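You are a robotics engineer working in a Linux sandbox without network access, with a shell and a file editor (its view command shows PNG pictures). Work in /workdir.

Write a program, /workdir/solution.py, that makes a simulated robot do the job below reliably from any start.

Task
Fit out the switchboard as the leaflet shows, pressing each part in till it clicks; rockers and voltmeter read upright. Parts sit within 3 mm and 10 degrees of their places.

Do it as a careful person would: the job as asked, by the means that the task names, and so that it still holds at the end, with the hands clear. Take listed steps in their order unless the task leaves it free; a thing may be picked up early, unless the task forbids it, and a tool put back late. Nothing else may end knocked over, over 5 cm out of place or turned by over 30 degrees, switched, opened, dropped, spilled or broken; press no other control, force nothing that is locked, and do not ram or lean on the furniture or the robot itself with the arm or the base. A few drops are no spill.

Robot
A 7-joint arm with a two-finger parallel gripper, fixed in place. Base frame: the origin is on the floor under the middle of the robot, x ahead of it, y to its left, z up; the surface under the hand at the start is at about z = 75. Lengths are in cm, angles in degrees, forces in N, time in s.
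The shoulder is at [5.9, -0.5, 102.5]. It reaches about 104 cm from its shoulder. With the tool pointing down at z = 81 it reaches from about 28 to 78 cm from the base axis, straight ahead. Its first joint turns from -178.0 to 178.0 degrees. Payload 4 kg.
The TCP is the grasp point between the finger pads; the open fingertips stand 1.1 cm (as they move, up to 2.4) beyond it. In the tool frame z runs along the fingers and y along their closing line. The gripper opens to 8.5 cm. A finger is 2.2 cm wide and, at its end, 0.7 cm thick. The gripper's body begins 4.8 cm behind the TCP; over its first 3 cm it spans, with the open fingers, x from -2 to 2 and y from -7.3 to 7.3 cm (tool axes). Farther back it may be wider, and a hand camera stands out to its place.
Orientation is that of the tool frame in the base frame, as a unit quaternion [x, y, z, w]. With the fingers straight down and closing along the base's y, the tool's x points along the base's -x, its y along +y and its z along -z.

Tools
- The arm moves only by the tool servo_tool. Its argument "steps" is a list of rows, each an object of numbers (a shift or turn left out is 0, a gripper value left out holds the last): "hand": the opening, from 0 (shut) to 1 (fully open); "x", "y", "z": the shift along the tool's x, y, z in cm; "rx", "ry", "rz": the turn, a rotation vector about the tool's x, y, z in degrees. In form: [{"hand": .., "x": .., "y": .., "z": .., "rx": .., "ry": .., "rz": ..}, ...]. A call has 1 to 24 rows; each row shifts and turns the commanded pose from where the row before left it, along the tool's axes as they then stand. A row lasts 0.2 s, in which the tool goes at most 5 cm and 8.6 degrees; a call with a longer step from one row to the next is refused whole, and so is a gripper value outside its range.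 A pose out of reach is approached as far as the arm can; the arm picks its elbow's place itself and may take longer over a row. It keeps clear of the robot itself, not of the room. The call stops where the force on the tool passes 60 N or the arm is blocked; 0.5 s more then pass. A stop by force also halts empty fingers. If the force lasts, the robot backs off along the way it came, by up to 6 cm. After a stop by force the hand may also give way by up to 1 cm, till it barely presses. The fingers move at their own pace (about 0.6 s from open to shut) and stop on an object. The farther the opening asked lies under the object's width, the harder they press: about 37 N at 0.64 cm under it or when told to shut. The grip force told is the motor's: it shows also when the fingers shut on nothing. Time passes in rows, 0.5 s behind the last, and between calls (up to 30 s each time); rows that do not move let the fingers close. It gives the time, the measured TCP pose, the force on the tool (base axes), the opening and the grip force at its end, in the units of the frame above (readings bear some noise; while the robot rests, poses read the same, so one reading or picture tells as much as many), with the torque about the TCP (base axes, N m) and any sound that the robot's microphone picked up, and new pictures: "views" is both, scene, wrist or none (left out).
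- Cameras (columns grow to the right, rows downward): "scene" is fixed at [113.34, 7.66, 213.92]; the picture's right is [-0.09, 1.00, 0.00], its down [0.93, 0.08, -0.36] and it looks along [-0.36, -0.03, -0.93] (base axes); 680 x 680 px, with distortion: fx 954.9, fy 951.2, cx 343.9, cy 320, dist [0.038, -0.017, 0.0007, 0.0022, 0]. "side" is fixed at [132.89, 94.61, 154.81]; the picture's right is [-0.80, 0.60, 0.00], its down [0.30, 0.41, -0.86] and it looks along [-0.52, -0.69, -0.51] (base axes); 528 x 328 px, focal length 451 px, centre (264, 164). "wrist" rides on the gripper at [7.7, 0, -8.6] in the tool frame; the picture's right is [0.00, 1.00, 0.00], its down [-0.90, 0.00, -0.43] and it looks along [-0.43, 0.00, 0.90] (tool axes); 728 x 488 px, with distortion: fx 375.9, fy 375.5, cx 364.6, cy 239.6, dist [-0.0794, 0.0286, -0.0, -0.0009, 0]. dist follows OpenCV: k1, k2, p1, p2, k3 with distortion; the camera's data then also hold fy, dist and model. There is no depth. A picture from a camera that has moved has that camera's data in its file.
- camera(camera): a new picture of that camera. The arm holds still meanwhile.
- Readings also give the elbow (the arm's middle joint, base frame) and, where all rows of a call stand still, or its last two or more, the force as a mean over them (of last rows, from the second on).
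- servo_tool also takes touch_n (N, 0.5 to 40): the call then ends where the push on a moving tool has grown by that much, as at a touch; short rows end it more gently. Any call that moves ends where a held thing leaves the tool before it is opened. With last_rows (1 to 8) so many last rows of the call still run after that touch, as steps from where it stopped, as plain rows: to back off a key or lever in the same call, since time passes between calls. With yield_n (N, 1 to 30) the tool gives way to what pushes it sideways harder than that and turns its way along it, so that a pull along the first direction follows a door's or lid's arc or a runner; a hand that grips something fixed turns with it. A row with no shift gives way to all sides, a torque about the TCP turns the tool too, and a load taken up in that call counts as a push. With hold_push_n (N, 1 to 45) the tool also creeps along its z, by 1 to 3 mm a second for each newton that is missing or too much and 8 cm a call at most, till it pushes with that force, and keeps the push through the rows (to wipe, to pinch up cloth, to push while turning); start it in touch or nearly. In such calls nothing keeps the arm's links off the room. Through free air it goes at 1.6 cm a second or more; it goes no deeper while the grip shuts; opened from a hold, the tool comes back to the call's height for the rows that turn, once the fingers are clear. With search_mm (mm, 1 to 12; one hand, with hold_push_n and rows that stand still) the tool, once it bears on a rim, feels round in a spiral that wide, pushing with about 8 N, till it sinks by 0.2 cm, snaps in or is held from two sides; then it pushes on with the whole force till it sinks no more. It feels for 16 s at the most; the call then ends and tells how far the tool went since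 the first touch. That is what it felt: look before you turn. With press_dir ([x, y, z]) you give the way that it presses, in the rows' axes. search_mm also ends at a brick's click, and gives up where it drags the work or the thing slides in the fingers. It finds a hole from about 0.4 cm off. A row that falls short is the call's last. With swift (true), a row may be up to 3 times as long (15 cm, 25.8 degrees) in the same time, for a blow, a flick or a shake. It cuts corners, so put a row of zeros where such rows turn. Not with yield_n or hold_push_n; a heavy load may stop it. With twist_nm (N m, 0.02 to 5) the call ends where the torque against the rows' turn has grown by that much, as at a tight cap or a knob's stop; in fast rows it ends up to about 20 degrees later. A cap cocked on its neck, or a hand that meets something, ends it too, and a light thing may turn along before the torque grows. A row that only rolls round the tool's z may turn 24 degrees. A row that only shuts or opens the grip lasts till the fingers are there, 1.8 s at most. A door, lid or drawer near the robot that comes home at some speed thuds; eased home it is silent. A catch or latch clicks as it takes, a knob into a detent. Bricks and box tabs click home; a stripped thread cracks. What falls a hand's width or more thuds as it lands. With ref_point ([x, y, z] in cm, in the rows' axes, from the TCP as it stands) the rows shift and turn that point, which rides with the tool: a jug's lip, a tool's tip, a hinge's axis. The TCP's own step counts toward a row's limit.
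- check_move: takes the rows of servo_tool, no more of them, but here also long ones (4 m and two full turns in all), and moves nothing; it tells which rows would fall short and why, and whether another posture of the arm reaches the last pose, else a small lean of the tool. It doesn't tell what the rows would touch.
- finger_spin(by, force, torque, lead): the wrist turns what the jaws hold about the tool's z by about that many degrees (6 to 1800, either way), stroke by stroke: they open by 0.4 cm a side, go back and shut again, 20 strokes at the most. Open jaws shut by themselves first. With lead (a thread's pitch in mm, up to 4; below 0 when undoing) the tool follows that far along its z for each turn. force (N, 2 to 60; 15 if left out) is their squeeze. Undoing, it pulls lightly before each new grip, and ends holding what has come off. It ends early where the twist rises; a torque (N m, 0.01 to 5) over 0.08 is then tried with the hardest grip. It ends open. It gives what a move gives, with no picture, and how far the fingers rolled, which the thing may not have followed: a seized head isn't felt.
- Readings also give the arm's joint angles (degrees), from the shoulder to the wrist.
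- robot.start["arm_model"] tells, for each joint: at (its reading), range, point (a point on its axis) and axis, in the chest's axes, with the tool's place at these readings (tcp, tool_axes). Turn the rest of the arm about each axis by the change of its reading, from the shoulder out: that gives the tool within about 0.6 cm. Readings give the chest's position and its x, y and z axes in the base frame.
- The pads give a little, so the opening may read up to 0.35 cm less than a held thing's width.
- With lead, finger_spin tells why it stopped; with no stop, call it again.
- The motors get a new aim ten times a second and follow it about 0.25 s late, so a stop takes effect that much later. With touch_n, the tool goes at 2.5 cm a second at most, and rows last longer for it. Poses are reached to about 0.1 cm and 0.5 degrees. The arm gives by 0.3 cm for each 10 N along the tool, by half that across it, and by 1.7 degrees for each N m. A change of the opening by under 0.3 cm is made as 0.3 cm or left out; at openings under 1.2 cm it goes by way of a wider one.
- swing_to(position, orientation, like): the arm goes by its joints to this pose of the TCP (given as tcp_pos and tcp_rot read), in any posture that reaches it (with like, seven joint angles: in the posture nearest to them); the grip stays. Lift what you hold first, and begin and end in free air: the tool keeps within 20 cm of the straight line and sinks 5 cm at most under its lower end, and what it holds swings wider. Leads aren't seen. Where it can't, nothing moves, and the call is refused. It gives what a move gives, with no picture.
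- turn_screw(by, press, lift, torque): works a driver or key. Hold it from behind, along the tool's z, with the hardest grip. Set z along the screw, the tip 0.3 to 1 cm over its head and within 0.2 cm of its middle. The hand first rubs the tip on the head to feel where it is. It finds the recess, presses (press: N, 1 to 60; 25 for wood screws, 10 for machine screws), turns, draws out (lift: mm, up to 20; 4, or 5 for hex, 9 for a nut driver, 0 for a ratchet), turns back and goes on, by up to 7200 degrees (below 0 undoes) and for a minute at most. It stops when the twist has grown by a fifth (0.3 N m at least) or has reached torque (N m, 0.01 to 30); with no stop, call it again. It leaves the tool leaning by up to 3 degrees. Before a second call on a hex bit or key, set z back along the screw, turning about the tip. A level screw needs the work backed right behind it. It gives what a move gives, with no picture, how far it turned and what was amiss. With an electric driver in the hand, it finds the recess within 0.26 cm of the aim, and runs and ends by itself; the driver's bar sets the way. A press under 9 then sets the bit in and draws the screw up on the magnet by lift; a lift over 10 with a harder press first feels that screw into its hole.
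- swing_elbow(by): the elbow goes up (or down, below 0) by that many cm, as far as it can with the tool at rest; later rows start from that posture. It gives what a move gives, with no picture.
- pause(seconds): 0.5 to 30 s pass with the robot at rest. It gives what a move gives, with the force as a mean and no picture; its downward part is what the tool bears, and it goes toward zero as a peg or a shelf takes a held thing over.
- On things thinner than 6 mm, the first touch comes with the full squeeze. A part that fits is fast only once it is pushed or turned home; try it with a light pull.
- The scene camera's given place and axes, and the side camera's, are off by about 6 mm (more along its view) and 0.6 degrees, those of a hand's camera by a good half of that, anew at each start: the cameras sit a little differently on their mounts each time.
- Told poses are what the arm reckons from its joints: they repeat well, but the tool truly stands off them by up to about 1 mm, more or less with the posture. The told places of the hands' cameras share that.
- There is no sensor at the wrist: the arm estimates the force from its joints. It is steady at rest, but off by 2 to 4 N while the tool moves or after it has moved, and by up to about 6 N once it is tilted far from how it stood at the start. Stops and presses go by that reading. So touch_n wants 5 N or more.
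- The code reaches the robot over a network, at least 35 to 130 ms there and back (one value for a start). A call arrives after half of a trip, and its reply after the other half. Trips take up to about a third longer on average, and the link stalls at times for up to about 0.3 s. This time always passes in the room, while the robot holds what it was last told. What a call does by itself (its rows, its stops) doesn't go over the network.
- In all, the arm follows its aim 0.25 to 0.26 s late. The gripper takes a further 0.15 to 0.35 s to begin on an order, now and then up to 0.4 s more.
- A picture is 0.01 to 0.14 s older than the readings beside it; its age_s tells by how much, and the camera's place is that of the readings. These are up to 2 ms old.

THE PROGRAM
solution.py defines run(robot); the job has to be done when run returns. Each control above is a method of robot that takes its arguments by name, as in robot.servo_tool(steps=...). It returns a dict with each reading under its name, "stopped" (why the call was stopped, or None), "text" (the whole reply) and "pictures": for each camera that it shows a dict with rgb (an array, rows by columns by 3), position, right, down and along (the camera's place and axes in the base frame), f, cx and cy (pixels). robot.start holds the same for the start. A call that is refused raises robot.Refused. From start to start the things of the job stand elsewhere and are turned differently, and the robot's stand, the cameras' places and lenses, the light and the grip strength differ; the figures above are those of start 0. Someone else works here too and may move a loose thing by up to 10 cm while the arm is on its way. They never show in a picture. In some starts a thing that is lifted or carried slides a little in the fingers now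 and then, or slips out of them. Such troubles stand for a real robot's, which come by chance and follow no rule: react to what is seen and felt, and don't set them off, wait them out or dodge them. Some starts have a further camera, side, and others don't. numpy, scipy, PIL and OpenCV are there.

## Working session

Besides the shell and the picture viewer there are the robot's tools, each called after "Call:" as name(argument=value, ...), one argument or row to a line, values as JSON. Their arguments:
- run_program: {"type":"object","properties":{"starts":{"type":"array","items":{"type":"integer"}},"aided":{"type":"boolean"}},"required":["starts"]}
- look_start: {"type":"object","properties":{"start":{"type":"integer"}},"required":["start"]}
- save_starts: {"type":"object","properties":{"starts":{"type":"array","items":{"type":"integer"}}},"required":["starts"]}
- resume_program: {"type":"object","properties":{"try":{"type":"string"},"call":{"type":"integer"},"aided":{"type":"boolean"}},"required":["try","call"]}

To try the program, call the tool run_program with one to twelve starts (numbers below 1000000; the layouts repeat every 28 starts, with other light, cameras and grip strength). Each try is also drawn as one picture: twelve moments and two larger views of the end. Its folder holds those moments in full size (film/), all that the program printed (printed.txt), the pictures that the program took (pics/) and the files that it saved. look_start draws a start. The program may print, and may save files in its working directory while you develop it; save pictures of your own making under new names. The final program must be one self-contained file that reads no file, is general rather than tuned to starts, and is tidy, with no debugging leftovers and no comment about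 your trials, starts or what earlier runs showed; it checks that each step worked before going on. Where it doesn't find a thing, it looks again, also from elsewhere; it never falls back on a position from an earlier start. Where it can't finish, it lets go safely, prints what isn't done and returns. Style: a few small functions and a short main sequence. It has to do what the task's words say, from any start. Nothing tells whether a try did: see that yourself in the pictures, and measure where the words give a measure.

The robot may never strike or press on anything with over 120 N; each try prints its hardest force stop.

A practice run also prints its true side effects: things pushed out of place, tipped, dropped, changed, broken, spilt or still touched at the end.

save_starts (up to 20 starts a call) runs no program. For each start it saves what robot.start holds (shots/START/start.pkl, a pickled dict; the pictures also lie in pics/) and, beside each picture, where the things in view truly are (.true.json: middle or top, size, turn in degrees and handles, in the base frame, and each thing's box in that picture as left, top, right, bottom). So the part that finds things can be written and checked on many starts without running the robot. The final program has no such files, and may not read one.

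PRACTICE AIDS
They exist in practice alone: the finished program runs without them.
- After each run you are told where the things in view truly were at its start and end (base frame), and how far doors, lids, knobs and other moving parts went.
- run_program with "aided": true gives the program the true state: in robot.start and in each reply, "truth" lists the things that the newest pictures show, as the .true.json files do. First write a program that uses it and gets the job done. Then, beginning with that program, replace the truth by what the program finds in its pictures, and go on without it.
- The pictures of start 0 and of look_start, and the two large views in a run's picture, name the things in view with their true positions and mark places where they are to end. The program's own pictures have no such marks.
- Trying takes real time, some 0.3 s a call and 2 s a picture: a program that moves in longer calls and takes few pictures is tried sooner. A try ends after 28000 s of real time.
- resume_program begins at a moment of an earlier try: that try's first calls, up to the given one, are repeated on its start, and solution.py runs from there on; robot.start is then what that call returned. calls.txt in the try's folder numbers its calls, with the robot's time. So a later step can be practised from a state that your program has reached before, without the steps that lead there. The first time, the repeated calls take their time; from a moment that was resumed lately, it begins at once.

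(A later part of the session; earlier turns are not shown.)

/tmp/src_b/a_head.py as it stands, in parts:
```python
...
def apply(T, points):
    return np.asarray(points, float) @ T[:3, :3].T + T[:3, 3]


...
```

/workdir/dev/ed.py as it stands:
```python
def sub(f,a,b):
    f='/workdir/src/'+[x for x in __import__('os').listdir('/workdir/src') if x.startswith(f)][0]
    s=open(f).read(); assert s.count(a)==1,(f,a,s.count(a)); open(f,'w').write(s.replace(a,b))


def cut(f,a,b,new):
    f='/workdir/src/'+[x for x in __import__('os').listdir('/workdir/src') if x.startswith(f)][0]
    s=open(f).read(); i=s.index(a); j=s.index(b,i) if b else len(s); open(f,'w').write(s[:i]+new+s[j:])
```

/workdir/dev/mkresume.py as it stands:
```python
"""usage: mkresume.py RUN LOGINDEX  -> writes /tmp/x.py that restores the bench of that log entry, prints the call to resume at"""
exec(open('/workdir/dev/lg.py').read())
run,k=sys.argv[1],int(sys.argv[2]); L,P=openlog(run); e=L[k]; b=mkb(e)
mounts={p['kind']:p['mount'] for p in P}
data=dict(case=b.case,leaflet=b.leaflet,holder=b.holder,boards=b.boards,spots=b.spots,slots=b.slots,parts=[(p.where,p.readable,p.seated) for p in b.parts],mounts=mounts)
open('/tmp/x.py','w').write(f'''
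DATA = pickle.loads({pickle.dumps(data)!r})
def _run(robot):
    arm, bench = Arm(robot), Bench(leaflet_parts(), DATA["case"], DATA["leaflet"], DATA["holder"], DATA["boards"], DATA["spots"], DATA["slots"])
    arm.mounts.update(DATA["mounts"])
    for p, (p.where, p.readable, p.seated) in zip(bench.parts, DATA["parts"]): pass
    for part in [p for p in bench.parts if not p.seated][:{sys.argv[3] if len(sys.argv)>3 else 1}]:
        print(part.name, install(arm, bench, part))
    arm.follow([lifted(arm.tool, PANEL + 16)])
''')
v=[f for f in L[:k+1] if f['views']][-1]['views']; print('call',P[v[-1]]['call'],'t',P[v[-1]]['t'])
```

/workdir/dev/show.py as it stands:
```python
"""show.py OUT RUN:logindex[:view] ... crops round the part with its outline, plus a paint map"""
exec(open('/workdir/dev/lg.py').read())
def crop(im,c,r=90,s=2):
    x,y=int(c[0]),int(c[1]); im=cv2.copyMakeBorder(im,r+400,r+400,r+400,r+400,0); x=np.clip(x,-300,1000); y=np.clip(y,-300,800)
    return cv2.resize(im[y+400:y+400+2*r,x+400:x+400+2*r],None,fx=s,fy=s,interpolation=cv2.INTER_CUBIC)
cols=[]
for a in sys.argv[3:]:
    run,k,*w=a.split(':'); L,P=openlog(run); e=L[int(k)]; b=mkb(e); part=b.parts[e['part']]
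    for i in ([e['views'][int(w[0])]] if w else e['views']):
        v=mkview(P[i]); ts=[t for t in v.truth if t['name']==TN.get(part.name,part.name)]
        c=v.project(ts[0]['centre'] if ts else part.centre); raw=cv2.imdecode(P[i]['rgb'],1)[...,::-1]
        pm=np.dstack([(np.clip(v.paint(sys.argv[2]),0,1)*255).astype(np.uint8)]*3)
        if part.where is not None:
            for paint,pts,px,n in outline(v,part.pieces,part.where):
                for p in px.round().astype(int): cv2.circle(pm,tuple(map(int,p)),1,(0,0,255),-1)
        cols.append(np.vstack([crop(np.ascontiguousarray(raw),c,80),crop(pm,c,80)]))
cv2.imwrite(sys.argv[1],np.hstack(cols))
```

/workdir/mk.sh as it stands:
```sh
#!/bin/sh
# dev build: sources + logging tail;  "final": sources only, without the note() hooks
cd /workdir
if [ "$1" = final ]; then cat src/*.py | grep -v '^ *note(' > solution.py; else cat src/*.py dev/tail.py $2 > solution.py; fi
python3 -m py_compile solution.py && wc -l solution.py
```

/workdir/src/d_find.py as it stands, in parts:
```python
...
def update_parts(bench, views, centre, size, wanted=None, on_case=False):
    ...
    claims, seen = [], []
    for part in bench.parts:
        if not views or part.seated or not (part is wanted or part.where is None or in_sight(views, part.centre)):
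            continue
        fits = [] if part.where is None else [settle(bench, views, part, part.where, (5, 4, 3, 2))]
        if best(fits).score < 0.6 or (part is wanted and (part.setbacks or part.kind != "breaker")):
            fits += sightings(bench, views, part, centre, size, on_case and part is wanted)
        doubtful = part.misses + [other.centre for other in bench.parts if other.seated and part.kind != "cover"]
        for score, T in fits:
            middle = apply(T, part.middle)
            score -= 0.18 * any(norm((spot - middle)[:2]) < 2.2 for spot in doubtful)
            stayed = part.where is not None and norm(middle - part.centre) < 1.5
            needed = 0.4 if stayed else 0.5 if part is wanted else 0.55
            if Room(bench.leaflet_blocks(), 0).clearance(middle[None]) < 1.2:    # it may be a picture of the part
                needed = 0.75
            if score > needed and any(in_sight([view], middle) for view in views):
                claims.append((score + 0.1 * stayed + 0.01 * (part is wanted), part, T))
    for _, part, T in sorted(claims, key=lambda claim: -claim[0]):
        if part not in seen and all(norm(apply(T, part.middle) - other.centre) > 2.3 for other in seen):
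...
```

```bash
cd /workdir; cat > /tmp/e.py <<'E'
exec(open('/workdir/dev/ed.py').read())
sub('d_','''        for score, T in fits:
            middle = apply(T, part.middle)
''','''        doubtful += [slot[:3, 3] for slot in bench.slots if part.name == "orange breaker"]    # bare wood is orange in there
        for score, T in fits:
            middle = apply(T, part.middle)
''')
E
python3 /tmp/e.py; ./mk.sh;  python3 dev/t16.py /tmp/m.png 023_start91:151 023_start91:131 023_start91:139; grep -E "update" runs/023_start95/trace.txt | grep "blue breaker" | cut -c1-120; cat dev/t17.py
```

```text
1746 solution.py
023_start91:151 orange breaker ([59.0, -0.8, 79.3], 90) on_case True
   new 0.63 sup 0.53 tilt 90 [ 0.17 -0.    0.05] [-1. -0.  0.]
   old 0.63 sup 0.53 tilt 90 [ 0.17 -0.    0.05] [-1. -0.  0.]
   new 0.50 sup 0.47 tilt 41 [0.18 0.14 0.82] [-0.65  0.13  0.75]
   new 0.41 sup 0.31 tilt 90 [3.49 1.07 0.7 ] [0. 1. 0.]
023_start91:131 orange breaker ([67.8, 0.3, 79.3], 90) on_case False
   old 0.45 sup 0.41 tilt 19 [-9.54 14.04 -1.05] [-0.32 -0.06  0.95]
   new 0.39 sup 0.36 tilt 36 [-9.64 22.57 -0.98] [ 0.59 -0.02  0.81]
   new 0.36 sup 0.36 tilt 89 [-8.95 22.89 -0.86] [ 0.26 -0.97  0.02]
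   new 0.31 sup 0.17 tilt 0 [-9.65 14.02 -0.14] [-0. -0.  1.]
023_start91:139 orange breaker ([67.8, 0.3, 79.3], 90) on_case True
   new 0.52 sup 0.48 tilt 20 [-9.86 22.94 -1.04] [ 0.16 -0.3   0.94]
   new 0.42 sup 0.39 tilt 36 [-9.66 14.78 -1.22] [-0.58 -0.04  0.81]
   new 0.41 sup 0.37 tilt 16 [-9.65 23.34 -1.08] [0.27 0.05 0.96]
   new 0.40 sup 0.40 tilt 90 [-9.02 14.52 -0.88] [-0.22 -0.97 -0.  ]
  34.9 update 0 None size 44 cpu 5.0 ['cover', 'orange breaker', 'red breaker', 'blue breaker', 'red breaker', 'orange b
1452.5 update 236 blue breaker size 22 cpu 2.0 seen [-0.21  0.06  0.06] tilt 0/0 yaw 90/90
1475.1 update 240 blue breaker size 22 cpu 2.2 seen [-0.15  0.13  0.05] tilt 90/90 yaw -31/37
1481.0 update 241 blue breaker size 22 cpu 2.0 seen [-0.19  0.09  0.05] tilt 90/90 yaw 166/37
1498.1 update 243 blue breaker size 22 cpu 1.1 seen [-0.15  0.08  0.05] tilt 90/90 yaw 82/37
1514.1 update 245 blue breaker size 22 cpu 0.6 seen [-0.19  0.09  0.05] tilt 90/90 yaw -16/37
1526.2 update 247 blue breaker size 22 cpu 0.9 seen [-0.17  0.1   0.05] tilt 90/90 yaw 105/37
1542.9 update 249 blue breaker size 22 cpu 1.1 seen [-0.16  0.06  0.05] tilt 90/90 yaw 66/37
1558.9 update 251 blue breaker size 22 cpu 0.7 seen [-0.19  0.11  0.05] tilt 90/90 yaw -153/37
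# plan after each drop:  t17.py 022 [kinds]; caches poses in /tmp/t17.pkl (pass 'cached' to reuse)
import sys; argv=sys.argv; __name__='x'
exec(open('/workdir/dev/t15.py').read()); __name__='__main__'
kinds=[a for a in argv[2:] if not a[0].isdigit() and a!='cached']
def poses(run):
    L,P,ks=cases(run); out=[]
    for k in ks:
        e=L[k]; b=mkb(e); part=b.parts[e['part']]; part.setbacks=1
        if part.kind=='cover': continue
        views=[mkview(P[i]) for i in e['views']]
        if part in update_parts(b,views,e['centre'],e['size'],part,e['on_case']):
            t=true_of(part,part.where,views); read_way_up(views,part)
            if t and norm(part.centre-t['centre'])<0.4 and not any(o[2]==e['part'] and norm(o[4]-part.centre)<0.5 for o in out):
                out.append((run[4:],k,e['part'],dict(e['bench'],parts=[(p.where,p.readable,p.seated,p.slot) for p in b.parts]),part.centre))
    return out
def desc(b,part,m):
    if not m: return 'NONE'
    a,c=part.where@m.hold,m.goal@m.hold
    return 'ROUGH '*bool(m.rough)+f"{'seat' if m.final else 'hole' if b.in_hole(part,m.goal) else 'mat'} w{m.width:.1f} tilt {tilt_of(a):.0f}>{tilt_of(c):.0f} up {m.goal[2,:3]} cost {m.cost:.2f}"
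def planone(c):
    b=mkb(dict(bench=c[3])); part=b.parts[c[2]]
    if kinds and part.kind not in kinds: return None
    t0=time.process_time(); m=plan(b,part)
    return f"{c[0]}:{c[1]} {part.name} up {part.where[2,:3]} at {apply(inv(b.case),part.centre).round(1)} r {norm(part.centre[:2]-SHOULDER[:2]):.0f} -> {desc(b,part,m)} cpu {time.process_time()-t0:.1f}"
import multiprocessing as mp
with mp.Pool(2) as p:
    if 'cached' not in argv:
        pickle.dump(sum(p.map(poses,[r for r in sorted(os.listdir('runs')) if r.startswith(tuple(argv[1].split(',')))]),[]),open('/tmp/t17.pkl','wb'))
    C=pickle.load(open('/tmp/t17.pkl','rb'))
    for s in p.imap(planone,C):
        if s and ('NONE' in s or 'ROUGH' in s or kinds): print(s)
    print(len(C))
```

View /tmp/m.png

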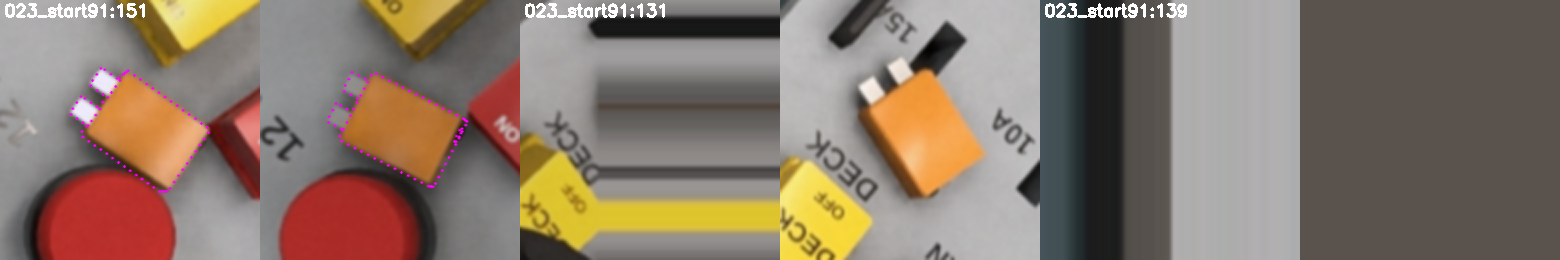

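```bash
cd /workdir; sed -i 's/,p.seated,p.slot) for p in b.parts\])/,p.seated) for p in b.parts],slots=b.slots)/' dev/t17.py; grep -n "slot" dev/t1[3578].py dev/show.py; timeout 560 python3 dev/t17.py 022,023
```

```text
dev/t17.py:14:                out.append((run[4:],k,e['part'],dict(e['bench'],parts=[(p.where,p.readable,p.seated) for p in b.parts],slots=b.slots),part.centre))
start56:11 voltmeter up [0.84 0.49 0.24] at [ -4.6 -12.4  -2.3] r 52 -> ROUGH mat w4.1 tilt 0>0 up [0.84 0.49 0.24] cost 0.29 cpu 9.9
start56:89 blue rocker up [ 0. -0. -1.] at [  3.2 -19.4  -1.5] r 60 -> ROUGH mat w2.5 tilt 0>0 up [-0.  0. -1.] cost -0.38 cpu 0.9
start56:141 orange breaker up [ 1. -0.  0.] at [-8.6 12.1 -3.6] r 52 -> ROUGH mat w3.7 tilt 0>0 up [ 1. -0.  0.] cost 1.97 cpu 4.6
start56:155 red breaker up [-1.  0. -0.] at [-4.9 13.4 -3.6] r 56 -> ROUGH mat w3.3 tilt 15>15 up [-1. -0. -0.] cost 1.58 cpu 4.3
start59:89 yellow rocker up [-0. -0. -1.] at [-22.4  10.5  -1.5] r 61 -> ROUGH mat w2.5 tilt 0>0 up [-0. -0. -1.] cost -0.48 cpu 0.6
start59:114 orange breaker up [ 0.94 -0.22 -0.25] at [14.6  1.  -3.3] r 67 -> ROUGH mat w3.5 tilt 0>0 up [ 0.94 -0.22 -0.25] cost 0.40 cpu 1.0
start59:142 red breaker up [ 1.  0. -0.] at [15.1 -2.4 -3.6] r 70 -> NONE cpu 1.7
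start60:26 cap up [-0.  0. -1.] at [-0.   3.2  0.9] r 52 -> ROUGH mat w3.3 tilt 0>0 up [-0. -0. -1.] cost -0.05 cpu 8.7
start63:97 orange breaker up [ 1. -0.  0.] at [14.1 -8.8 -3.6] r 66 -> NONE cpu 2.2
start64:11 voltmeter up [ 0. -0. -1.] at [ 0.9 15.4 -2.5] r 57 -> ROUGH mat w3.7 tilt 0>0 up [-0.  0. -1.] cost -0.33 cpu 2.4
start64:156 red breaker up [ 1.  0. -0.] at [  3.2 -13.6  -3.6] r 56 -> ROUGH mat w2.6 tilt 0>0 up [ 1. -0. -0.] cost 1.15 cpu 3.0
start73:76 red rocker up [ 0.  0. -1.] at [-2.6 17.1 -2.4] r 50 -> ROUGH mat w4.4 tilt 0>0 up [ 0. -0. -1.] cost 0.31 cpu 3.0
start73:166 orange breaker up [-1. -0.  0.] at [ 9.2 -3.3  0.4] r 70 -> ROUGH mat w3.3 tilt 0>0 up [-1. -0.  0.] cost 1.86 cpu 5.7
start73:178 red breaker up [-0.82 -0.56 -0.05] at [ 9.5 -4.6  0.8] r 71 -> ROUGH mat w3.6 tilt 15>15 up [-0.82 -0.56 -0.05] cost 0.54 cpu 2.1
start79:60 red rocker up [-0.03  0.13 -0.99] at [-10.7  13.4  -2.7] r 56 -> ROUGH mat w2.5 tilt 15>15 up [-0.03  0.13 -0.99] cost 0.61 cpu 1.6
start82:91 blue rocker up [ 0.02  0.38 -0.93] at [-0.2 18.8 -2.2] r 72 -> ROUGH mat w2.5 tilt 15>15 up [ 0.02  0.38 -0.93] cost 0.06 cpu 0.9
start84:110 orange breaker up [-1. -0.  0.] at [-5.3 22.8 -2.7] r 60 -> ROUGH mat w3.6 tilt 0>0 up [-1. -0.  0.] cost 1.23 cpu 3.4
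start84:115 orange breaker up [1. 0. 0.] at [-5.4 24.2 -2.7] r 61 -> ROUGH mat w3.3 tilt 0>0 up [ 1. -0.  0.] cost 1.16 cpu 3.6
start84:180 red breaker up [-1. -0.  0.] at [-14.8  34.6  -2.7] r 60 -> ROUGH mat w3.6 tilt 0>0 up [-1. -0.  0.] cost 1.61 cpu 5.6
start85:130 red breaker up [-1.  0. -0.] at [ -1.6 -15.3  -3.6] r 57 -> ROUGH mat w3.7 tilt 0>0 up [-1. -0. -0.] cost 1.37 cpu 2.6
start85:150 red breaker up [-1.  0.  0.] at [  3.  -13.1  -3.6] r 52 -> ROUGH mat w2.0 tilt 0>0 up [-1. -0.  0.] cost 1.04 cpu 3.8
start86:236 red breaker up [-1. -0.  0.] at [ 3.1 -5.   0.4] r 74 -> ROUGH mat w3.7 tilt 15>15 up [-1. -0.  0.] cost 2.19 cpu 2.6
start90:13 voltmeter up [ 0.97 -0.    0.24] at [-15.3   2.2  -2.3] r 53 -> ROUGH mat w3.7 tilt 15>15 up [ 0.97 -0.    0.24] cost 1.08 cpu 10.1
start91:30 green rocker up [-0.44 -0.8   0.41] at [-14.7   7.5  -1.4] r 54 -> ROUGH mat w4.5 tilt 15>15 up [-0.44 -0.8   0.41] cost 1.27 cpu 5.2
start91:150 orange breaker up [-1. -0.  0.] at [6.8 4.2 0.4] r 53 -> NONE cpu 4.5
start91:166 red breaker up [-1. -0.  0.] at [ 5.5 -3.4  0.4] r 61 -> ROUGH mat w3.3 tilt 0>0 up [-1. -0.  0.] cost 1.27 cpu 7.5
start91:186 blue breaker up [-1. -0. -0.] at [10.7 -3.3  0.4] r 61 -> ROUGH mat w2.6 tilt 0>0 up [-1. -0. -0.] cost 1.05 cpu 2.6
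start95:44 white rocker up [ 0.  0. -1.] at [-19.3   3.8  -1.5] r 58 -> ROUGH mat w2.5 tilt 0>0 up [ 0. -0. -1.] cost -0.36 cpu 0.8
start95:103 orange breaker up [-0. -1. -0.] at [14.4 -3.5 -3. ] r 60 -> ROUGH mat w3.3 tilt 30>30 up [-0. -1. -0.] cost 1.42 cpu 5.0
start95:210 red breaker up [-1. -0. -0.] at [18.3  1.6 -2.7] r 56 -> ROUGH mat w3.6 tilt 0>0 up [-1. -0. -0.] cost 1.09 cpu 3.4
start95:240 blue breaker up [-1.  0. -0.] at [14.  -2.6 -3.6] r 60 -> NONE cpu 3.4
139
```

```bash
cd /workdir; python3 dev/mkresume.py 023_start94 91 1; ./mk.sh dev /tmp/x.py; grep -n "^39[3-6]" runs/023_start94/calls.txt | cut -c1-150
```

```text
call 395 t 612.1
1755 solution.py
393:393 610.5 s camera
394:394 612.1 s servo_tool
395:395 612.2 s camera
396:396 615.5 s servo_tool
```

Call:
resume_program(
  try="023_start94",
  call=395,
  aided=true,
)

```text
start 94: the program ran to its end; ended at 659 s after 29 calls; force stops 0; side effects: none; picture: runs/024_start94/film.png
truly, at the start (base frame, cm): switchboard case middle [58.3, -12.1, 77.3], turned 90.0 degrees; round voltmeter middle [70.8, -30.6, 77.4], turned 136.0 degrees; black power outlet middle [45.9, -40.3, 77.4], turned -125.0 degrees; red outlet cap middle [58.5, -35.3, 76.8], turned -47.0 degrees; green rocker middle [48.0, -33.7, 77.1], turned 128.0 degrees; white rocker middle [51.2, -47.3, 77.1], turned -137.0 degrees; blue rocker middle [43.7, -49.8, 76.5], turned 179.0 degrees; red rocker middle [49.7, -27.5, 76.5], turned 90.0 degrees; yellow rocker middle [58.1, -43.0, 77.1], turned -64.0 degrees; orange breaker middle [57.6, 20.4, 77.5], turned 88.0 degrees; orange breaker middle [57.3, 11.6, 77.5], turned 88.0 degrees; red breaker middle [57.2, 7.2, 77.5], turned 88.0 degrees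; red breaker middle [57.8, 24.8, 77.5], turned 88.0 degrees; blue breaker middle [57.5, 16.0, 77.5], turned 88.0 degrees; clear breaker cover middle [49.0, 16.2, 77.3], turned 88.0 degrees; switchboard leaflet middle [31.7, -11.6, 88.3], turned 89.0 degrees
truly, at the end (base frame, cm): switchboard case middle [58.3, -12.1, 77.3], turned 90.0 degrees; round voltmeter middle [51.6, -17.2, 78.8], turned 90.0 degrees; black power outlet middle [51.5, -7.2, 78.8], turned -93.0 degrees; red outlet cap middle [51.5, -7.2, 80.4], turned -55.0 degrees; green rocker middle [58.0, -20.9, 78.9], turned 90.0 degrees; white rocker middle [58.0, -16.5, 78.9], turned 90.0 degrees; blue rocker middle [57.9, -12.1, 78.9], turned 90.0 degrees; red rocker middle [57.9, -7.7, 78.9], turned 90.0 degrees; yellow rocker middle [57.9, -3.3, 78.9], turned 90.0 degrees; orange breaker middle [64.8, -20.9, 79.2], turned 90.0 degrees; orange breaker middle [64.8, -16.5, 79.2], turned 91.0 degrees; red breaker middle [57.1, 7.1, 77.5], turned 88.0 degrees; red breaker middle [57.7, 24.7, 77.5], turned 88.0 degrees; blue breaker middle [57.4, 15.9, 77.5], turned 88.0 degrees; clear breaker cover middle [48.9, 16.2, 77.3], turned 88.0 degrees; rocker board middle [58.5, -41.0, 75.4], turned 90.0 degrees
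orange breaker True
t 658.5 pics 4
```

```bash
cd /workdir; ./mk.sh; cat runs/024_start94/printed.txt | cut -c1-200; ls runs/024_start94
```

```text
1746 solution.py
orange breaker True
t 658.5 pics 4
calls.txt
film
film.png
log.pkl
pics
printed.txt
solution.py
trace.txt
```

Call:
run_program(
  starts=[100,101,102,103,104,105,106,107,108,109],
)

```text
start 100: the program ran to its end; ended at 694 s after 437 calls; force stops 0; side effects: none; picture: runs/025_start100/film.png
truly, at the start (base frame, cm): switchboard case middle [69.0, -1.4, 77.3], turned 172.0 degrees; round voltmeter middle [58.0, -26.0, 77.4], turned 161.0 degrees; black power outlet middle [48.3, -30.3, 77.4], turned 37.0 degrees; red outlet cap middle [46.9, -24.7, 76.8], turned 2.0 degrees; green rocker middle [46.8, -19.0, 77.1], turned -174.0 degrees; white rocker middle [56.4, -17.0, 76.5], turned 83.0 degrees; blue rocker middle [71.0, -21.6, 76.7], turned 6.0 degrees; red rocker middle [57.6, -36.3, 77.1], turned 16.0 degrees; yellow rocker middle [48.6, -37.8, 77.5], turned 92.0 degrees; orange breaker middle [58.1, 30.3, 77.5], turned 91.0 degrees; orange breaker middle [58.2, 21.5, 77.5], turned 91.0 degrees; red breaker middle [58.3, 17.1, 77.5], turned 91.0 degrees; red breaker middle [58.1, 34.7, 77.5], turned 91.0 degrees; blue breaker middle [58.2, 25.9, 77.5], turned 91.0 degrees; clear breaker cover middle [49.7, 25.8, 77.3], turned 91.0 degrees; switchboard leaflet middle [31.5, -0.6, 88.3], turned 90.0 degrees
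truly, at the end (base frame, cm): switchboard case middle [69.0, -1.4, 77.3], turned 172.0 degrees; round voltmeter middle [73.0, -8.9, 78.8], turned 173.0 degrees; black power outlet middle [63.1, -7.4, 78.8], turned 68.0 degrees; red outlet cap middle [63.1, -7.4, 80.4], turned 40.0 degrees; green rocker middle [77.7, -3.1, 78.9], turned 172.0 degrees; white rocker middle [73.3, -2.5, 78.9], turned 172.0 degrees; blue rocker middle [69.0, -1.8, 78.9], turned 171.0 degrees; red rocker middle [64.6, -1.2, 78.9], turned 172.0 degrees; yellow rocker middle [60.3, -0.6, 78.9], turned 172.0 degrees; orange breaker middle [78.6, 3.6, 79.2], turned 172.0 degrees; orange breaker middle [74.3, 4.3, 79.2], turned 172.0 degrees; red breaker middle [69.9, 4.9, 79.2], turned 172.0 degrees; red breaker middle [65.6, 5.5, 79.2], turned 172.0 degrees; blue breaker middle [61.2, 6.2, 79.2], turned 172.0 degrees; clear breaker cover middle [69.9, 4.9, 80.4], turned -8.0 degrees; breaker board middle [58.0, 25.8, 76.2], turned 90.0 degrees
All parts are fitted.
t 693.9 pics 94

start 101: the program ran to its end; ended at 611 s after 407 calls; force stops 0; side effects: none; picture: runs/025_start101/film.png
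truly, at the start (base frame, cm): switchboard case middle [48.4, -52.0, 77.3], turned 45.0 degrees; round voltmeter middle [19.1, -66.9, 77.4], turned -177.0 degrees; black power outlet middle [28.5, -79.4, 77.4], turned 45.0 degrees; red outlet cap middle [33.4, -65.3, 76.8], turned -64.0 degrees; green rocker middle [31.1, -59.8, 77.1], turned -20.0 degrees; white rocker middle [21.1, -76.2, 77.5], turned 45.0 degrees; blue rocker middle [11.8, -68.5, 77.1], turned -109.0 degrees; red rocker middle [30.0, -51.4, 76.2], turned 151.0 degrees; yellow rocker middle [39.2, -67.9, 77.1], turned -159.0 degrees; orange breaker middle [68.2, -27.2, 77.5], turned 46.0 degrees; orange breaker middle [62.1, -33.5, 77.5], turned 46.0 degrees; red breaker middle [59.0, -36.6, 77.5], turned 46.0 degrees; red breaker middle [71.3, -24.0, 77.5], turned 46.0 degrees; blue breaker middle [65.1, -30.3, 77.5], turned 46.0 degrees; clear breaker cover middle [59.1, -24.4, 77.3], turned 46.0 degrees; switchboard leaflet middle [30.3, -28.9, 88.3], turned 44.0 degrees
truly, at the end (base frame, cm): switchboard case middle [48.4, -52.0, 77.3], turned 45.0 degrees; round voltmeter middle [40.1, -50.7, 78.8], turned 48.0 degrees; black power outlet middle [47.2, -43.6, 78.8], turned 59.0 degrees; red outlet cap middle [47.2, -43.6, 80.4], turned -34.0 degrees; green rocker middle [41.9, -57.9, 78.9], turned 45.0 degrees; white rocker middle [45.1, -54.8, 78.9], turned 45.0 degrees; blue rocker middle [48.2, -51.7, 78.9], turned 45.0 degrees; red rocker middle [51.3, -48.6, 78.9], turned 45.0 degrees; yellow rocker middle [54.4, -45.5, 78.9], turned 45.0 degrees; orange breaker middle [46.7, -62.7, 79.2], turned 45.0 degrees; orange breaker middle [49.9, -59.6, 79.2], turned 45.0 degrees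; red breaker middle [53.0, -56.5, 79.2], turned 45.0 degrees; red breaker middle [56.1, -53.4, 79.2], turned 45.0 degrees; blue breaker middle [59.2, -50.3, 79.2], turned 45.0 degrees; clear breaker cover middle [53.0, -56.5, 80.4], turned -135.0 degrees; breaker board middle [65.1, -30.3, 76.2], turned 46.0 degrees
All parts are fitted.
t 610.7 pics 86

start 102: the program ran to its end; ended at 843 s after 515 calls; force stops 0; side effects: none; picture: runs/025_start102/film.png
truly, at the start (base frame, cm): switchboard case middle [53.1, -53.4, 77.3], turned 127.0 degrees; round voltmeter middle [39.6, -67.4, 77.4], turned -114.0 degrees; black power outlet middle [25.1, -74.6, 77.4], turned 45.0 degrees; red outlet cap middle [32.5, -55.4, 76.0], turned -117.0 degrees; green rocker middle [35.0, -63.6, 77.1], turned 160.0 degrees; white rocker middle [14.9, -71.5, 77.1], turned 54.0 degrees; blue rocker middle [17.4, -63.6, 77.1], turned 131.0 degrees; red rocker middle [25.6, -48.4, 76.2], turned -56.0 degrees; yellow rocker middle [22.5, -65.7, 77.1], turned 79.0 degrees; orange breaker middle [66.4, -23.4, 77.5], turned 45.0 degrees; orange breaker middle [60.2, -29.6, 77.5], turned 45.0 degrees; red breaker middle [57.1, -32.7, 77.5], turned 45.0 degrees; red breaker middle [69.5, -20.3, 77.5], turned 45.0 degrees; blue breaker middle [63.3, -26.5, 77.5], turned 45.0 degrees; clear breaker cover middle [58.4, -12.4, 77.3], turned -157.0 degrees; switchboard leaflet middle [22.6, -30.1, 88.3], turned 42.0 degrees
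truly, at the end (base frame, cm): switchboard case middle [53.1, -53.4, 77.3], turned 127.0 degrees; round voltmeter middle [50.7, -61.4, 78.8], turned 127.0 degrees; black power outlet middle [44.7, -53.5, 78.8], turned 69.0 degrees; red outlet cap middle [44.7, -53.5, 80.4], turned -45.0 degrees; green rocker middle [58.1, -60.6, 78.9], turned 127.0 degrees; white rocker middle [55.5, -57.1, 78.9], turned 127.0 degrees; blue rocker middle [52.8, -53.6, 78.9], turned 127.0 degrees; red rocker middle [50.2, -50.1, 78.9], turned 127.0 degrees; yellow rocker middle [47.5, -46.6, 78.9], turned 127.0 degrees; orange breaker middle [60.9, -53.0, 79.2], turned 127.0 degrees; orange breaker middle [63.5, -56.5, 79.2], turned 127.0 degrees; red breaker middle [55.6, -46.0, 79.2], turned 127.0 degrees; red breaker middle [58.3, -49.5, 79.2], turned 127.0 degrees; blue breaker middle [53.0, -42.5, 79.2], turned 127.0 degrees; clear breaker cover middle [58.3, -49.5, 80.4], turned 127.0 degrees; breaker board middle [63.3, -26.5, 76.2], turned 45.0 degrees
All parts are fitted.
t 842.5 pics 107

start 103: the program ran to its end; ended at 744 s after 459 calls; force stops 0; side effects: none; picture: runs/025_start103/film.png
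truly, at the start (base frame, cm): switchboard case middle [68.3, 9.3, 77.3], turned -88.0 degrees; round voltmeter middle [58.0, -21.0, 77.4], turned 90.0 degrees; black power outlet middle [74.4, -10.9, 76.7], turned 90.0 degrees; red outlet cap middle [66.0, -14.4, 76.8], turned -128.0 degrees; green rocker middle [51.2, -12.0, 77.1], turned -100.0 degrees; white rocker middle [56.1, -26.9, 77.1], turned 50.0 degrees; blue rocker middle [50.5, -17.3, 77.1], turned -70.0 degrees; red rocker middle [58.8, -7.1, 76.8], turned 162.0 degrees; yellow rocker middle [44.3, -27.1, 76.8], turned -164.0 degrees; orange breaker middle [57.1, 41.1, 77.5], turned 91.0 degrees; orange breaker middle [57.3, 32.3, 77.5], turned 91.0 degrees; red breaker middle [57.4, 27.9, 77.5], turned 91.0 degrees; red breaker middle [57.1, 45.5, 77.5], turned 91.0 degrees; blue breaker middle [57.2, 36.7, 77.5], turned 91.0 degrees; clear breaker cover middle [48.7, 36.5, 77.3], turned 91.0 degrees; switchboard leaflet middle [31.1, 12.4, 88.3], turned 89.0 degrees
truly, at the end (base frame, cm): switchboard case middle [68.3, 9.3, 77.3], turned -88.0 degrees; round voltmeter middle [75.0, 14.5, 78.8], turned -86.0 degrees; black power outlet middle [75.3, 4.5, 78.8], turned 92.0 degrees; red outlet cap middle [75.3, 4.5, 80.4], turned -108.0 degrees; green rocker middle [68.5, 18.1, 78.9], turned -88.0 degrees; white rocker middle [68.6, 13.7, 78.9], turned -88.0 degrees; blue rocker middle [68.7, 9.3, 78.9], turned -88.0 degrees; red rocker middle [68.8, 4.9, 78.9], turned -88.0 degrees; yellow rocker middle [69.0, 0.5, 78.9], turned -88.0 degrees; orange breaker middle [61.7, 17.9, 79.2], turned -89.0 degrees; orange breaker middle [61.8, 13.5, 79.2], turned -89.0 degrees; red breaker middle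 [61.9, 9.1, 79.2], turned -88.0 degrees; red breaker middle [62.0, 4.7, 79.2], turned -88.0 degrees; blue breaker middle [62.2, 0.3, 79.2], turned -89.0 degrees; clear breaker cover middle [61.9, 9.1, 80.4], turned 92.0 degrees; switchboard leaflet middle [31.1, 12.4, 88.3], turned 89.0 degrees
cap: the grip is 0.0 cm wide
red breaker: it slipped out
All parts are fitted.
t 743.8 pics 97

start 104: the program ran to its end; ended at 726 s after 477 calls; force stops 0; side effects: none; picture: runs/025_start104/film.png
truly, at the start (base frame, cm): switchboard case middle [62.0, 3.6, 77.3], turned 90.0 degrees; round voltmeter middle [58.0, -26.0, 77.4], turned 90.0 degrees; black power outlet middle [66.9, -15.0, 77.4], turned 79.0 degrees; red outlet cap middle [65.5, -22.0, 76.8], turned 90.0 degrees; green rocker middle [48.8, -16.5, 77.1], turned 74.0 degrees; white rocker middle [52.2, -28.5, 77.1], turned 93.0 degrees; blue rocker middle [49.9, -23.3, 77.1], turned -17.0 degrees; red rocker middle [55.5, -18.2, 77.1], turned -1.0 degrees; yellow rocker middle [51.7, -34.6, 77.1], turned -46.0 degrees; orange breaker middle [58.0, 35.3, 77.5], turned 88.0 degrees; orange breaker middle [57.8, 26.5, 77.5], turned 88.0 degrees; red breaker middle [57.7, 22.1, 77.5], turned 88.0 degrees; red breaker middle [58.2, 39.7, 77.5], turned 88.0 degrees; blue breaker middle [57.9, 30.9, 77.5], turned 88.0 degrees; clear breaker cover middle [44.6, 40.4, 76.8], turned 54.0 degrees; breaker board middle [57.9, 30.9, 76.2], turned 88.0 degrees
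truly, at the end (base frame, cm): switchboard case middle [62.1, 3.6, 77.3], turned 90.0 degrees; round voltmeter middle [55.2, -1.3, 78.8], turned 93.0 degrees; black power outlet middle [55.3, 8.7, 78.8], turned 114.0 degrees; red outlet cap middle [55.3, 8.7, 80.4], turned 119.0 degrees; green rocker middle [61.6, -5.2, 78.9], turned 90.0 degrees; white rocker middle [61.6, -0.8, 78.9], turned 90.0 degrees; blue rocker middle [61.7, 3.6, 78.9], turned 89.0 degrees; red rocker middle [61.7, 8.0, 78.9], turned 90.0 degrees; yellow rocker middle [61.7, 12.4, 78.9], turned 89.0 degrees; orange breaker middle [68.4, -5.2, 79.2], turned 89.0 degrees; orange breaker middle [68.4, -0.8, 79.2], turned 90.0 degrees; red breaker middle [68.5, 3.6, 79.2], turned 90.0 degrees; red breaker middle [68.5, 8.0, 79.2], turned 89.0 degrees; blue breaker middle [68.5, 12.4, 79.2], turned 89.0 degrees; clear breaker cover middle [68.5, 3.6, 80.4], turned 90.0 degrees; breaker board middle [57.8, 30.8, 76.2], turned 88.0 degrees
voltmeter: it slipped out
All parts are fitted.
t 726.0 pics 104

start 105: the program ran to its end; ended at 773 s after 492 calls; force stops 0; side effects: none; picture: runs/025_start105/film.png
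truly, at the start (base frame, cm): switchboard case middle [37.0, -52.7, 77.3], turned 142.0 degrees; round voltmeter middle [27.7, -69.6, 77.4], turned 78.0 degrees; black power outlet middle [35.4, -74.1, 76.5], turned -99.0 degrees; red outlet cap middle [21.0, -62.4, 76.8], turned 97.0 degrees; green rocker middle [10.2, -59.9, 76.6], turned 134.0 degrees; white rocker middle [7.8, -78.1, 77.1], turned -119.0 degrees; blue rocker middle [14.9, -67.6, 77.1], turned 155.0 degrees; red rocker middle [17.4, -56.8, 76.8], turned 58.0 degrees; yellow rocker middle [-0.1, -69.0, 76.6], turned 145.0 degrees; orange breaker middle [59.3, -30.5, 77.5], turned 45.0 degrees; orange breaker middle [53.1, -36.7, 77.5], turned 45.0 degrees; red breaker middle [50.0, -39.8, 77.5], turned 45.0 degrees; red breaker middle [62.4, -27.4, 77.5], turned 45.0 degrees; blue breaker middle [56.2, -33.6, 77.5], turned 45.0 degrees; clear breaker cover middle [50.2, -27.6, 77.3], turned 45.0 degrees; breaker board middle [56.2, -33.6, 76.2], turned 45.0 degrees
truly, at the end (base frame, cm): switchboard case middle [37.0, -52.7, 77.3], turned 142.0 degrees; round voltmeter middle [36.7, -61.1, 78.8], turned 144.0 degrees; black power outlet middle [28.9, -55.0, 78.8], turned -86.0 degrees; red outlet cap middle [28.9, -55.0, 80.4], turned 100.0 degrees; green rocker middle [43.7, -58.5, 78.9], turned 142.0 degrees; white rocker middle [40.2, -55.7, 78.9], turned 142.0 degrees; blue rocker middle [36.7, -53.0, 78.9], turned 142.0 degrees; red rocker middle [33.3, -50.3, 78.9], turned 142.0 degrees; yellow rocker middle [29.8, -47.6, 78.9], turned 142.0 degrees; orange breaker middle [47.9, -53.1, 79.2], turned 142.0 degrees; orange breaker middle [44.4, -50.4, 79.2], turned 142.0 degrees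; red breaker middle [40.9, -47.7, 79.2], turned 142.0 degrees; red breaker middle [37.5, -45.0, 79.2], turned 142.0 degrees; blue breaker middle [34.0, -42.2, 79.2], turned 142.0 degrees; clear breaker cover middle [40.9, -47.7, 80.4], turned -38.0 degrees; breaker board middle [56.1, -33.5, 76.2], turned 45.0 degrees
All parts are fitted.
t 772.6 pics 103

start 106: the program ran to its end; ended at 859 s after 511 calls; force stops 0; side effects: none; picture: runs/025_start106/film.png
truly, at the start (base frame, cm): switchboard case middle [42.4, -45.7, 77.3], turned -52.0 degrees; round voltmeter middle [8.7, -63.9, 77.4], turned -88.0 degrees; black power outlet middle [21.9, -75.1, 77.4], turned 37.0 degrees; red outlet cap middle [36.5, -66.3, 76.3], turned -44.0 degrees; green rocker middle [15.9, -70.0, 77.1], turned 167.0 degrees; white rocker middle [32.1, -59.2, 76.5], turned 36.0 degrees; blue rocker middle [17.9, -60.8, 77.1], turned 77.0 degrees; red rocker middle [23.0, -65.4, 77.1], turned -130.0 degrees; yellow rocker middle [25.0, -51.0, 76.6], turned 37.0 degrees; orange breaker middle [64.5, -22.5, 77.5], turned 44.0 degrees; orange breaker middle [58.2, -28.6, 77.5], turned 44.0 degrees; red breaker middle [55.0, -31.7, 77.5], turned 44.0 degrees; red breaker middle [67.7, -19.4, 77.5], turned 44.0 degrees; blue breaker middle [61.3, -25.5, 77.5], turned 44.0 degrees; clear breaker cover middle [55.4, -19.5, 77.3], turned 44.0 degrees; switchboard leaflet middle [24.1, -27.6, 88.3], turned 45.0 degrees
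truly, at the end (base frame, cm): switchboard case middle [42.4, -45.7, 77.3], turned -52.0 degrees; round voltmeter middle [44.8, -37.6, 78.8], turned -48.0 degrees; black power outlet middle [50.9, -45.5, 78.8], turned 67.0 degrees; red outlet cap middle [50.9, -45.5, 80.4], turned -121.0 degrees; green rocker middle [37.4, -38.5, 78.9], turned -52.0 degrees; white rocker middle [40.1, -41.9, 78.9], turned -52.0 degrees; blue rocker middle [42.7, -45.4, 78.9], turned -52.0 degrees; red rocker middle [45.4, -48.9, 78.9], turned -52.0 degrees; yellow rocker middle [48.1, -52.4, 78.9], turned -52.0 degrees; orange breaker middle [32.0, -42.6, 79.2], turned -52.0 degrees; orange breaker middle [34.7, -46.1, 79.2], turned -52.0 degrees; red breaker middle [40.1, -53.1, 79.2], turned -51.0 degrees; red breaker middle [37.4, -49.6, 79.2], turned -52.0 degrees; blue breaker middle [42.8, -56.5, 79.2], turned -52.0 degrees; clear breaker cover middle [37.4, -49.6, 80.4], turned -53.0 degrees; switchboard leaflet middle [24.1, -27.6, 88.3], turned 45.0 degrees
red breaker: it slipped out
All parts are fitted.
t 858.5 pics 108

start 107: the program ran to its end; ended at 698 s after 446 calls; force stops 0; side effects: none; picture: runs/025_start107/film.png
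truly, at the start (base frame, cm): switchboard case middle [46.5, -51.8, 77.3], turned 48.0 degrees; round voltmeter middle [24.5, -68.2, 77.4], turned 104.0 degrees; black power outlet middle [28.7, -78.1, 77.4], turned 45.0 degrees; red outlet cap middle [34.3, -72.5, 76.8], turned 45.0 degrees; green rocker middle [19.1, -64.7, 77.1], turned -121.0 degrees; white rocker middle [17.4, -68.7, 77.1], turned 48.0 degrees; blue rocker middle [22.3, -54.0, 76.6], turned 135.0 degrees; red rocker middle [27.8, -58.8, 77.1], turned -48.0 degrees; yellow rocker middle [35.4, -66.2, 77.1], turned 160.0 degrees; orange breaker middle [69.7, -25.9, 77.5], turned 45.0 degrees; orange breaker middle [63.5, -32.2, 77.5], turned 45.0 degrees; red breaker middle [60.5, -35.3, 77.5], turned 45.0 degrees; red breaker middle [72.8, -22.8, 77.5], turned 45.0 degrees; blue breaker middle [66.6, -29.0, 77.5], turned 45.0 degrees; clear breaker cover middle [60.6, -23.1, 77.3], turned 45.0 degrees; switchboard leaflet middle [33.7, -26.2, 88.3], turned 42.0 degrees
truly, at the end (base frame, cm): switchboard case middle [46.5, -51.8, 77.3], turned 48.0 degrees; round voltmeter middle [38.1, -51.0, 78.8], turned 45.0 degrees; black power outlet middle [44.8, -43.6, 78.8], turned 92.0 degrees; red outlet cap middle [44.8, -43.6, 80.4], turned 75.0 degrees; green rocker middle [40.3, -58.1, 78.9], turned 47.0 degrees; white rocker middle [43.2, -54.8, 78.9], turned 48.0 degrees; blue rocker middle [46.2, -51.6, 78.9], turned 48.0 degrees; red rocker middle [49.1, -48.3, 78.9], turned 47.0 degrees; yellow rocker middle [52.1, -45.0, 78.9], turned 48.0 degrees; orange breaker middle [48.3, -59.4, 79.2], turned 48.0 degrees; orange breaker middle [45.3, -62.7, 79.2], turned 48.0 degrees; red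 breaker middle [54.2, -52.9, 79.2], turned 48.0 degrees; red breaker middle [51.2, -56.1, 79.2], turned 48.0 degrees; blue breaker middle [57.1, -49.6, 79.2], turned 48.0 degrees; clear breaker cover middle [51.2, -56.1, 80.4], turned 48.0 degrees; switchboard leaflet middle [33.7, -26.2, 88.3], turned 42.0 degrees
All parts are fitted.
t 698.1 pics 95

start 108: the program ran to its end; ended at 792 s after 493 calls; force stops 0; side effects: none; picture: runs/025_start108/film.png
truly, at the start (base frame, cm): switchboard case middle [57.5, -2.1, 77.3], turned 11.0 degrees; round voltmeter middle [58.1, -40.5, 77.4], turned 125.0 degrees; black power outlet middle [63.1, -15.9, 76.7], turned 175.0 degrees; red outlet cap middle [72.3, -24.1, 76.4], turned 163.0 degrees; green rocker middle [46.3, -21.6, 77.1], turned -41.0 degrees; white rocker middle [65.4, -24.7, 77.1], turned 93.0 degrees; blue rocker middle [48.2, -31.5, 77.1], turned 127.0 degrees; red rocker middle [55.2, -21.2, 77.1], turned 68.0 degrees; yellow rocker middle [45.9, -39.7, 77.1], turned -110.0 degrees; orange breaker middle [57.0, 30.4, 77.5], turned 90.0 degrees; orange breaker middle [56.9, 21.6, 77.5], turned 90.0 degrees; red breaker middle [56.9, 17.2, 77.5], turned 90.0 degrees; red breaker middle [57.0, 34.8, 77.5], turned 90.0 degrees; blue breaker middle [56.9, 26.0, 77.5], turned 90.0 degrees; clear breaker cover middle [47.4, 32.5, 77.3], turned 75.0 degrees; switchboard leaflet middle [31.5, -2.5, 88.3], turned 90.0 degrees
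truly, at the end (base frame, cm): switchboard case middle [57.5, -2.1, 77.3], turned 11.0 degrees; round voltmeter middle [51.3, 3.7, 78.8], turned 11.0 degrees; black power outlet middle [61.2, 5.6, 78.8], turned 26.0 degrees; red outlet cap middle [61.2, 5.6, 80.4], turned -77.0 degrees; green rocker middle [48.8, -3.3, 78.9], turned 11.0 degrees; white rocker middle [53.1, -2.5, 78.9], turned 11.0 degrees; blue rocker middle [57.5, -1.7, 78.9], turned 11.0 degrees; red rocker middle [61.8, -0.8, 78.9], turned 11.0 degrees; yellow rocker middle [66.1, 0.0, 78.9], turned 11.0 degrees; orange breaker middle [50.1, -10.0, 79.2], turned 11.0 degrees; orange breaker middle [54.4, -9.2, 79.2], turned 10.0 degrees; red breaker middle [63.1, -7.5, 79.2], turned 11.0 degrees; red breaker middle [58.7, -8.4, 79.2], turned 11.0 degrees; blue breaker middle [67.4, -6.7, 79.2], turned 11.0 degrees; clear breaker cover middle [58.7, -8.4, 80.4], turned 11.0 degrees; switchboard leaflet middle [31.5, -2.5, 88.3], turned 90.0 degrees
outlet: it slipped out
All parts are fitted.
t 791.9 pics 104

start 109: the program ran to its end; ended at 783 s after 468 calls; force stops 0; side effects: none; picture: runs/025_start109/film.png
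truly, at the start (base frame, cm): switchboard case middle [61.9, 1.0, 77.3], turned -95.0 degrees; round voltmeter middle [56.2, -26.2, 77.4], turned -171.0 degrees; black power outlet middle [58.1, -32.8, 77.4], turned -29.0 degrees; red outlet cap middle [62.2, -19.2, 76.8], turned -29.0 degrees; green rocker middle [48.9, -21.3, 77.1], turned -121.0 degrees; white rocker middle [47.7, -32.4, 77.1], turned 101.0 degrees; blue rocker middle [44.3, -13.3, 76.6], turned 169.0 degrees; red rocker middle [71.1, -18.2, 77.1], turned 134.0 degrees; yellow rocker middle [56.3, -18.6, 77.1], turned 36.0 degrees; orange breaker middle [58.1, 34.8, 77.5], turned 88.0 degrees; orange breaker middle [57.9, 26.0, 77.5], turned 88.0 degrees; red breaker middle [57.8, 21.7, 77.5], turned 88.0 degrees; red breaker middle [58.2, 39.2, 77.5], turned 88.0 degrees; blue breaker middle [58.0, 30.4, 77.5], turned 88.0 degrees; clear breaker cover middle [48.9, 33.9, 77.3], turned -100.0 degrees; rocker board middle [58.5, -26.0, 75.4], turned 90.0 degrees
truly, at the end (base frame, cm): switchboard case middle [61.9, 1.0, 77.3], turned -95.0 degrees; round voltmeter middle [69.1, 5.4, 78.8], turned -98.0 degrees; black power outlet middle [68.2, -4.6, 78.8], turned 1.0 degrees; red outlet cap middle [68.2, -4.6, 80.4], turned -13.0 degrees; green rocker middle [63.1, 9.7, 78.9], turned -95.0 degrees; white rocker middle [62.7, 5.3, 78.9], turned -95.0 degrees; blue rocker middle [62.3, 1.0, 78.9], turned -95.0 degrees; red rocker middle [61.9, -3.4, 78.9], turned -95.0 degrees; yellow rocker middle [61.5, -7.8, 78.9], turned -95.0 degrees; orange breaker middle [56.4, 10.4, 79.2], turned -95.0 degrees; orange breaker middle [55.9, 6.0, 79.2], turned -95.0 degrees; red breaker middle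 [55.5, 1.6, 79.2], turned -95.0 degrees; red breaker middle [55.1, -2.8, 79.2], turned -95.0 degrees; blue breaker middle [54.7, -7.2, 79.2], turned -95.0 degrees; clear breaker cover middle [55.5, 1.6, 80.4], turned -95.0 degrees; switchboard leaflet middle [31.5, 2.5, 88.3], turned 90.0 degrees
All parts are fitted.
t 783.4 pics 95
```

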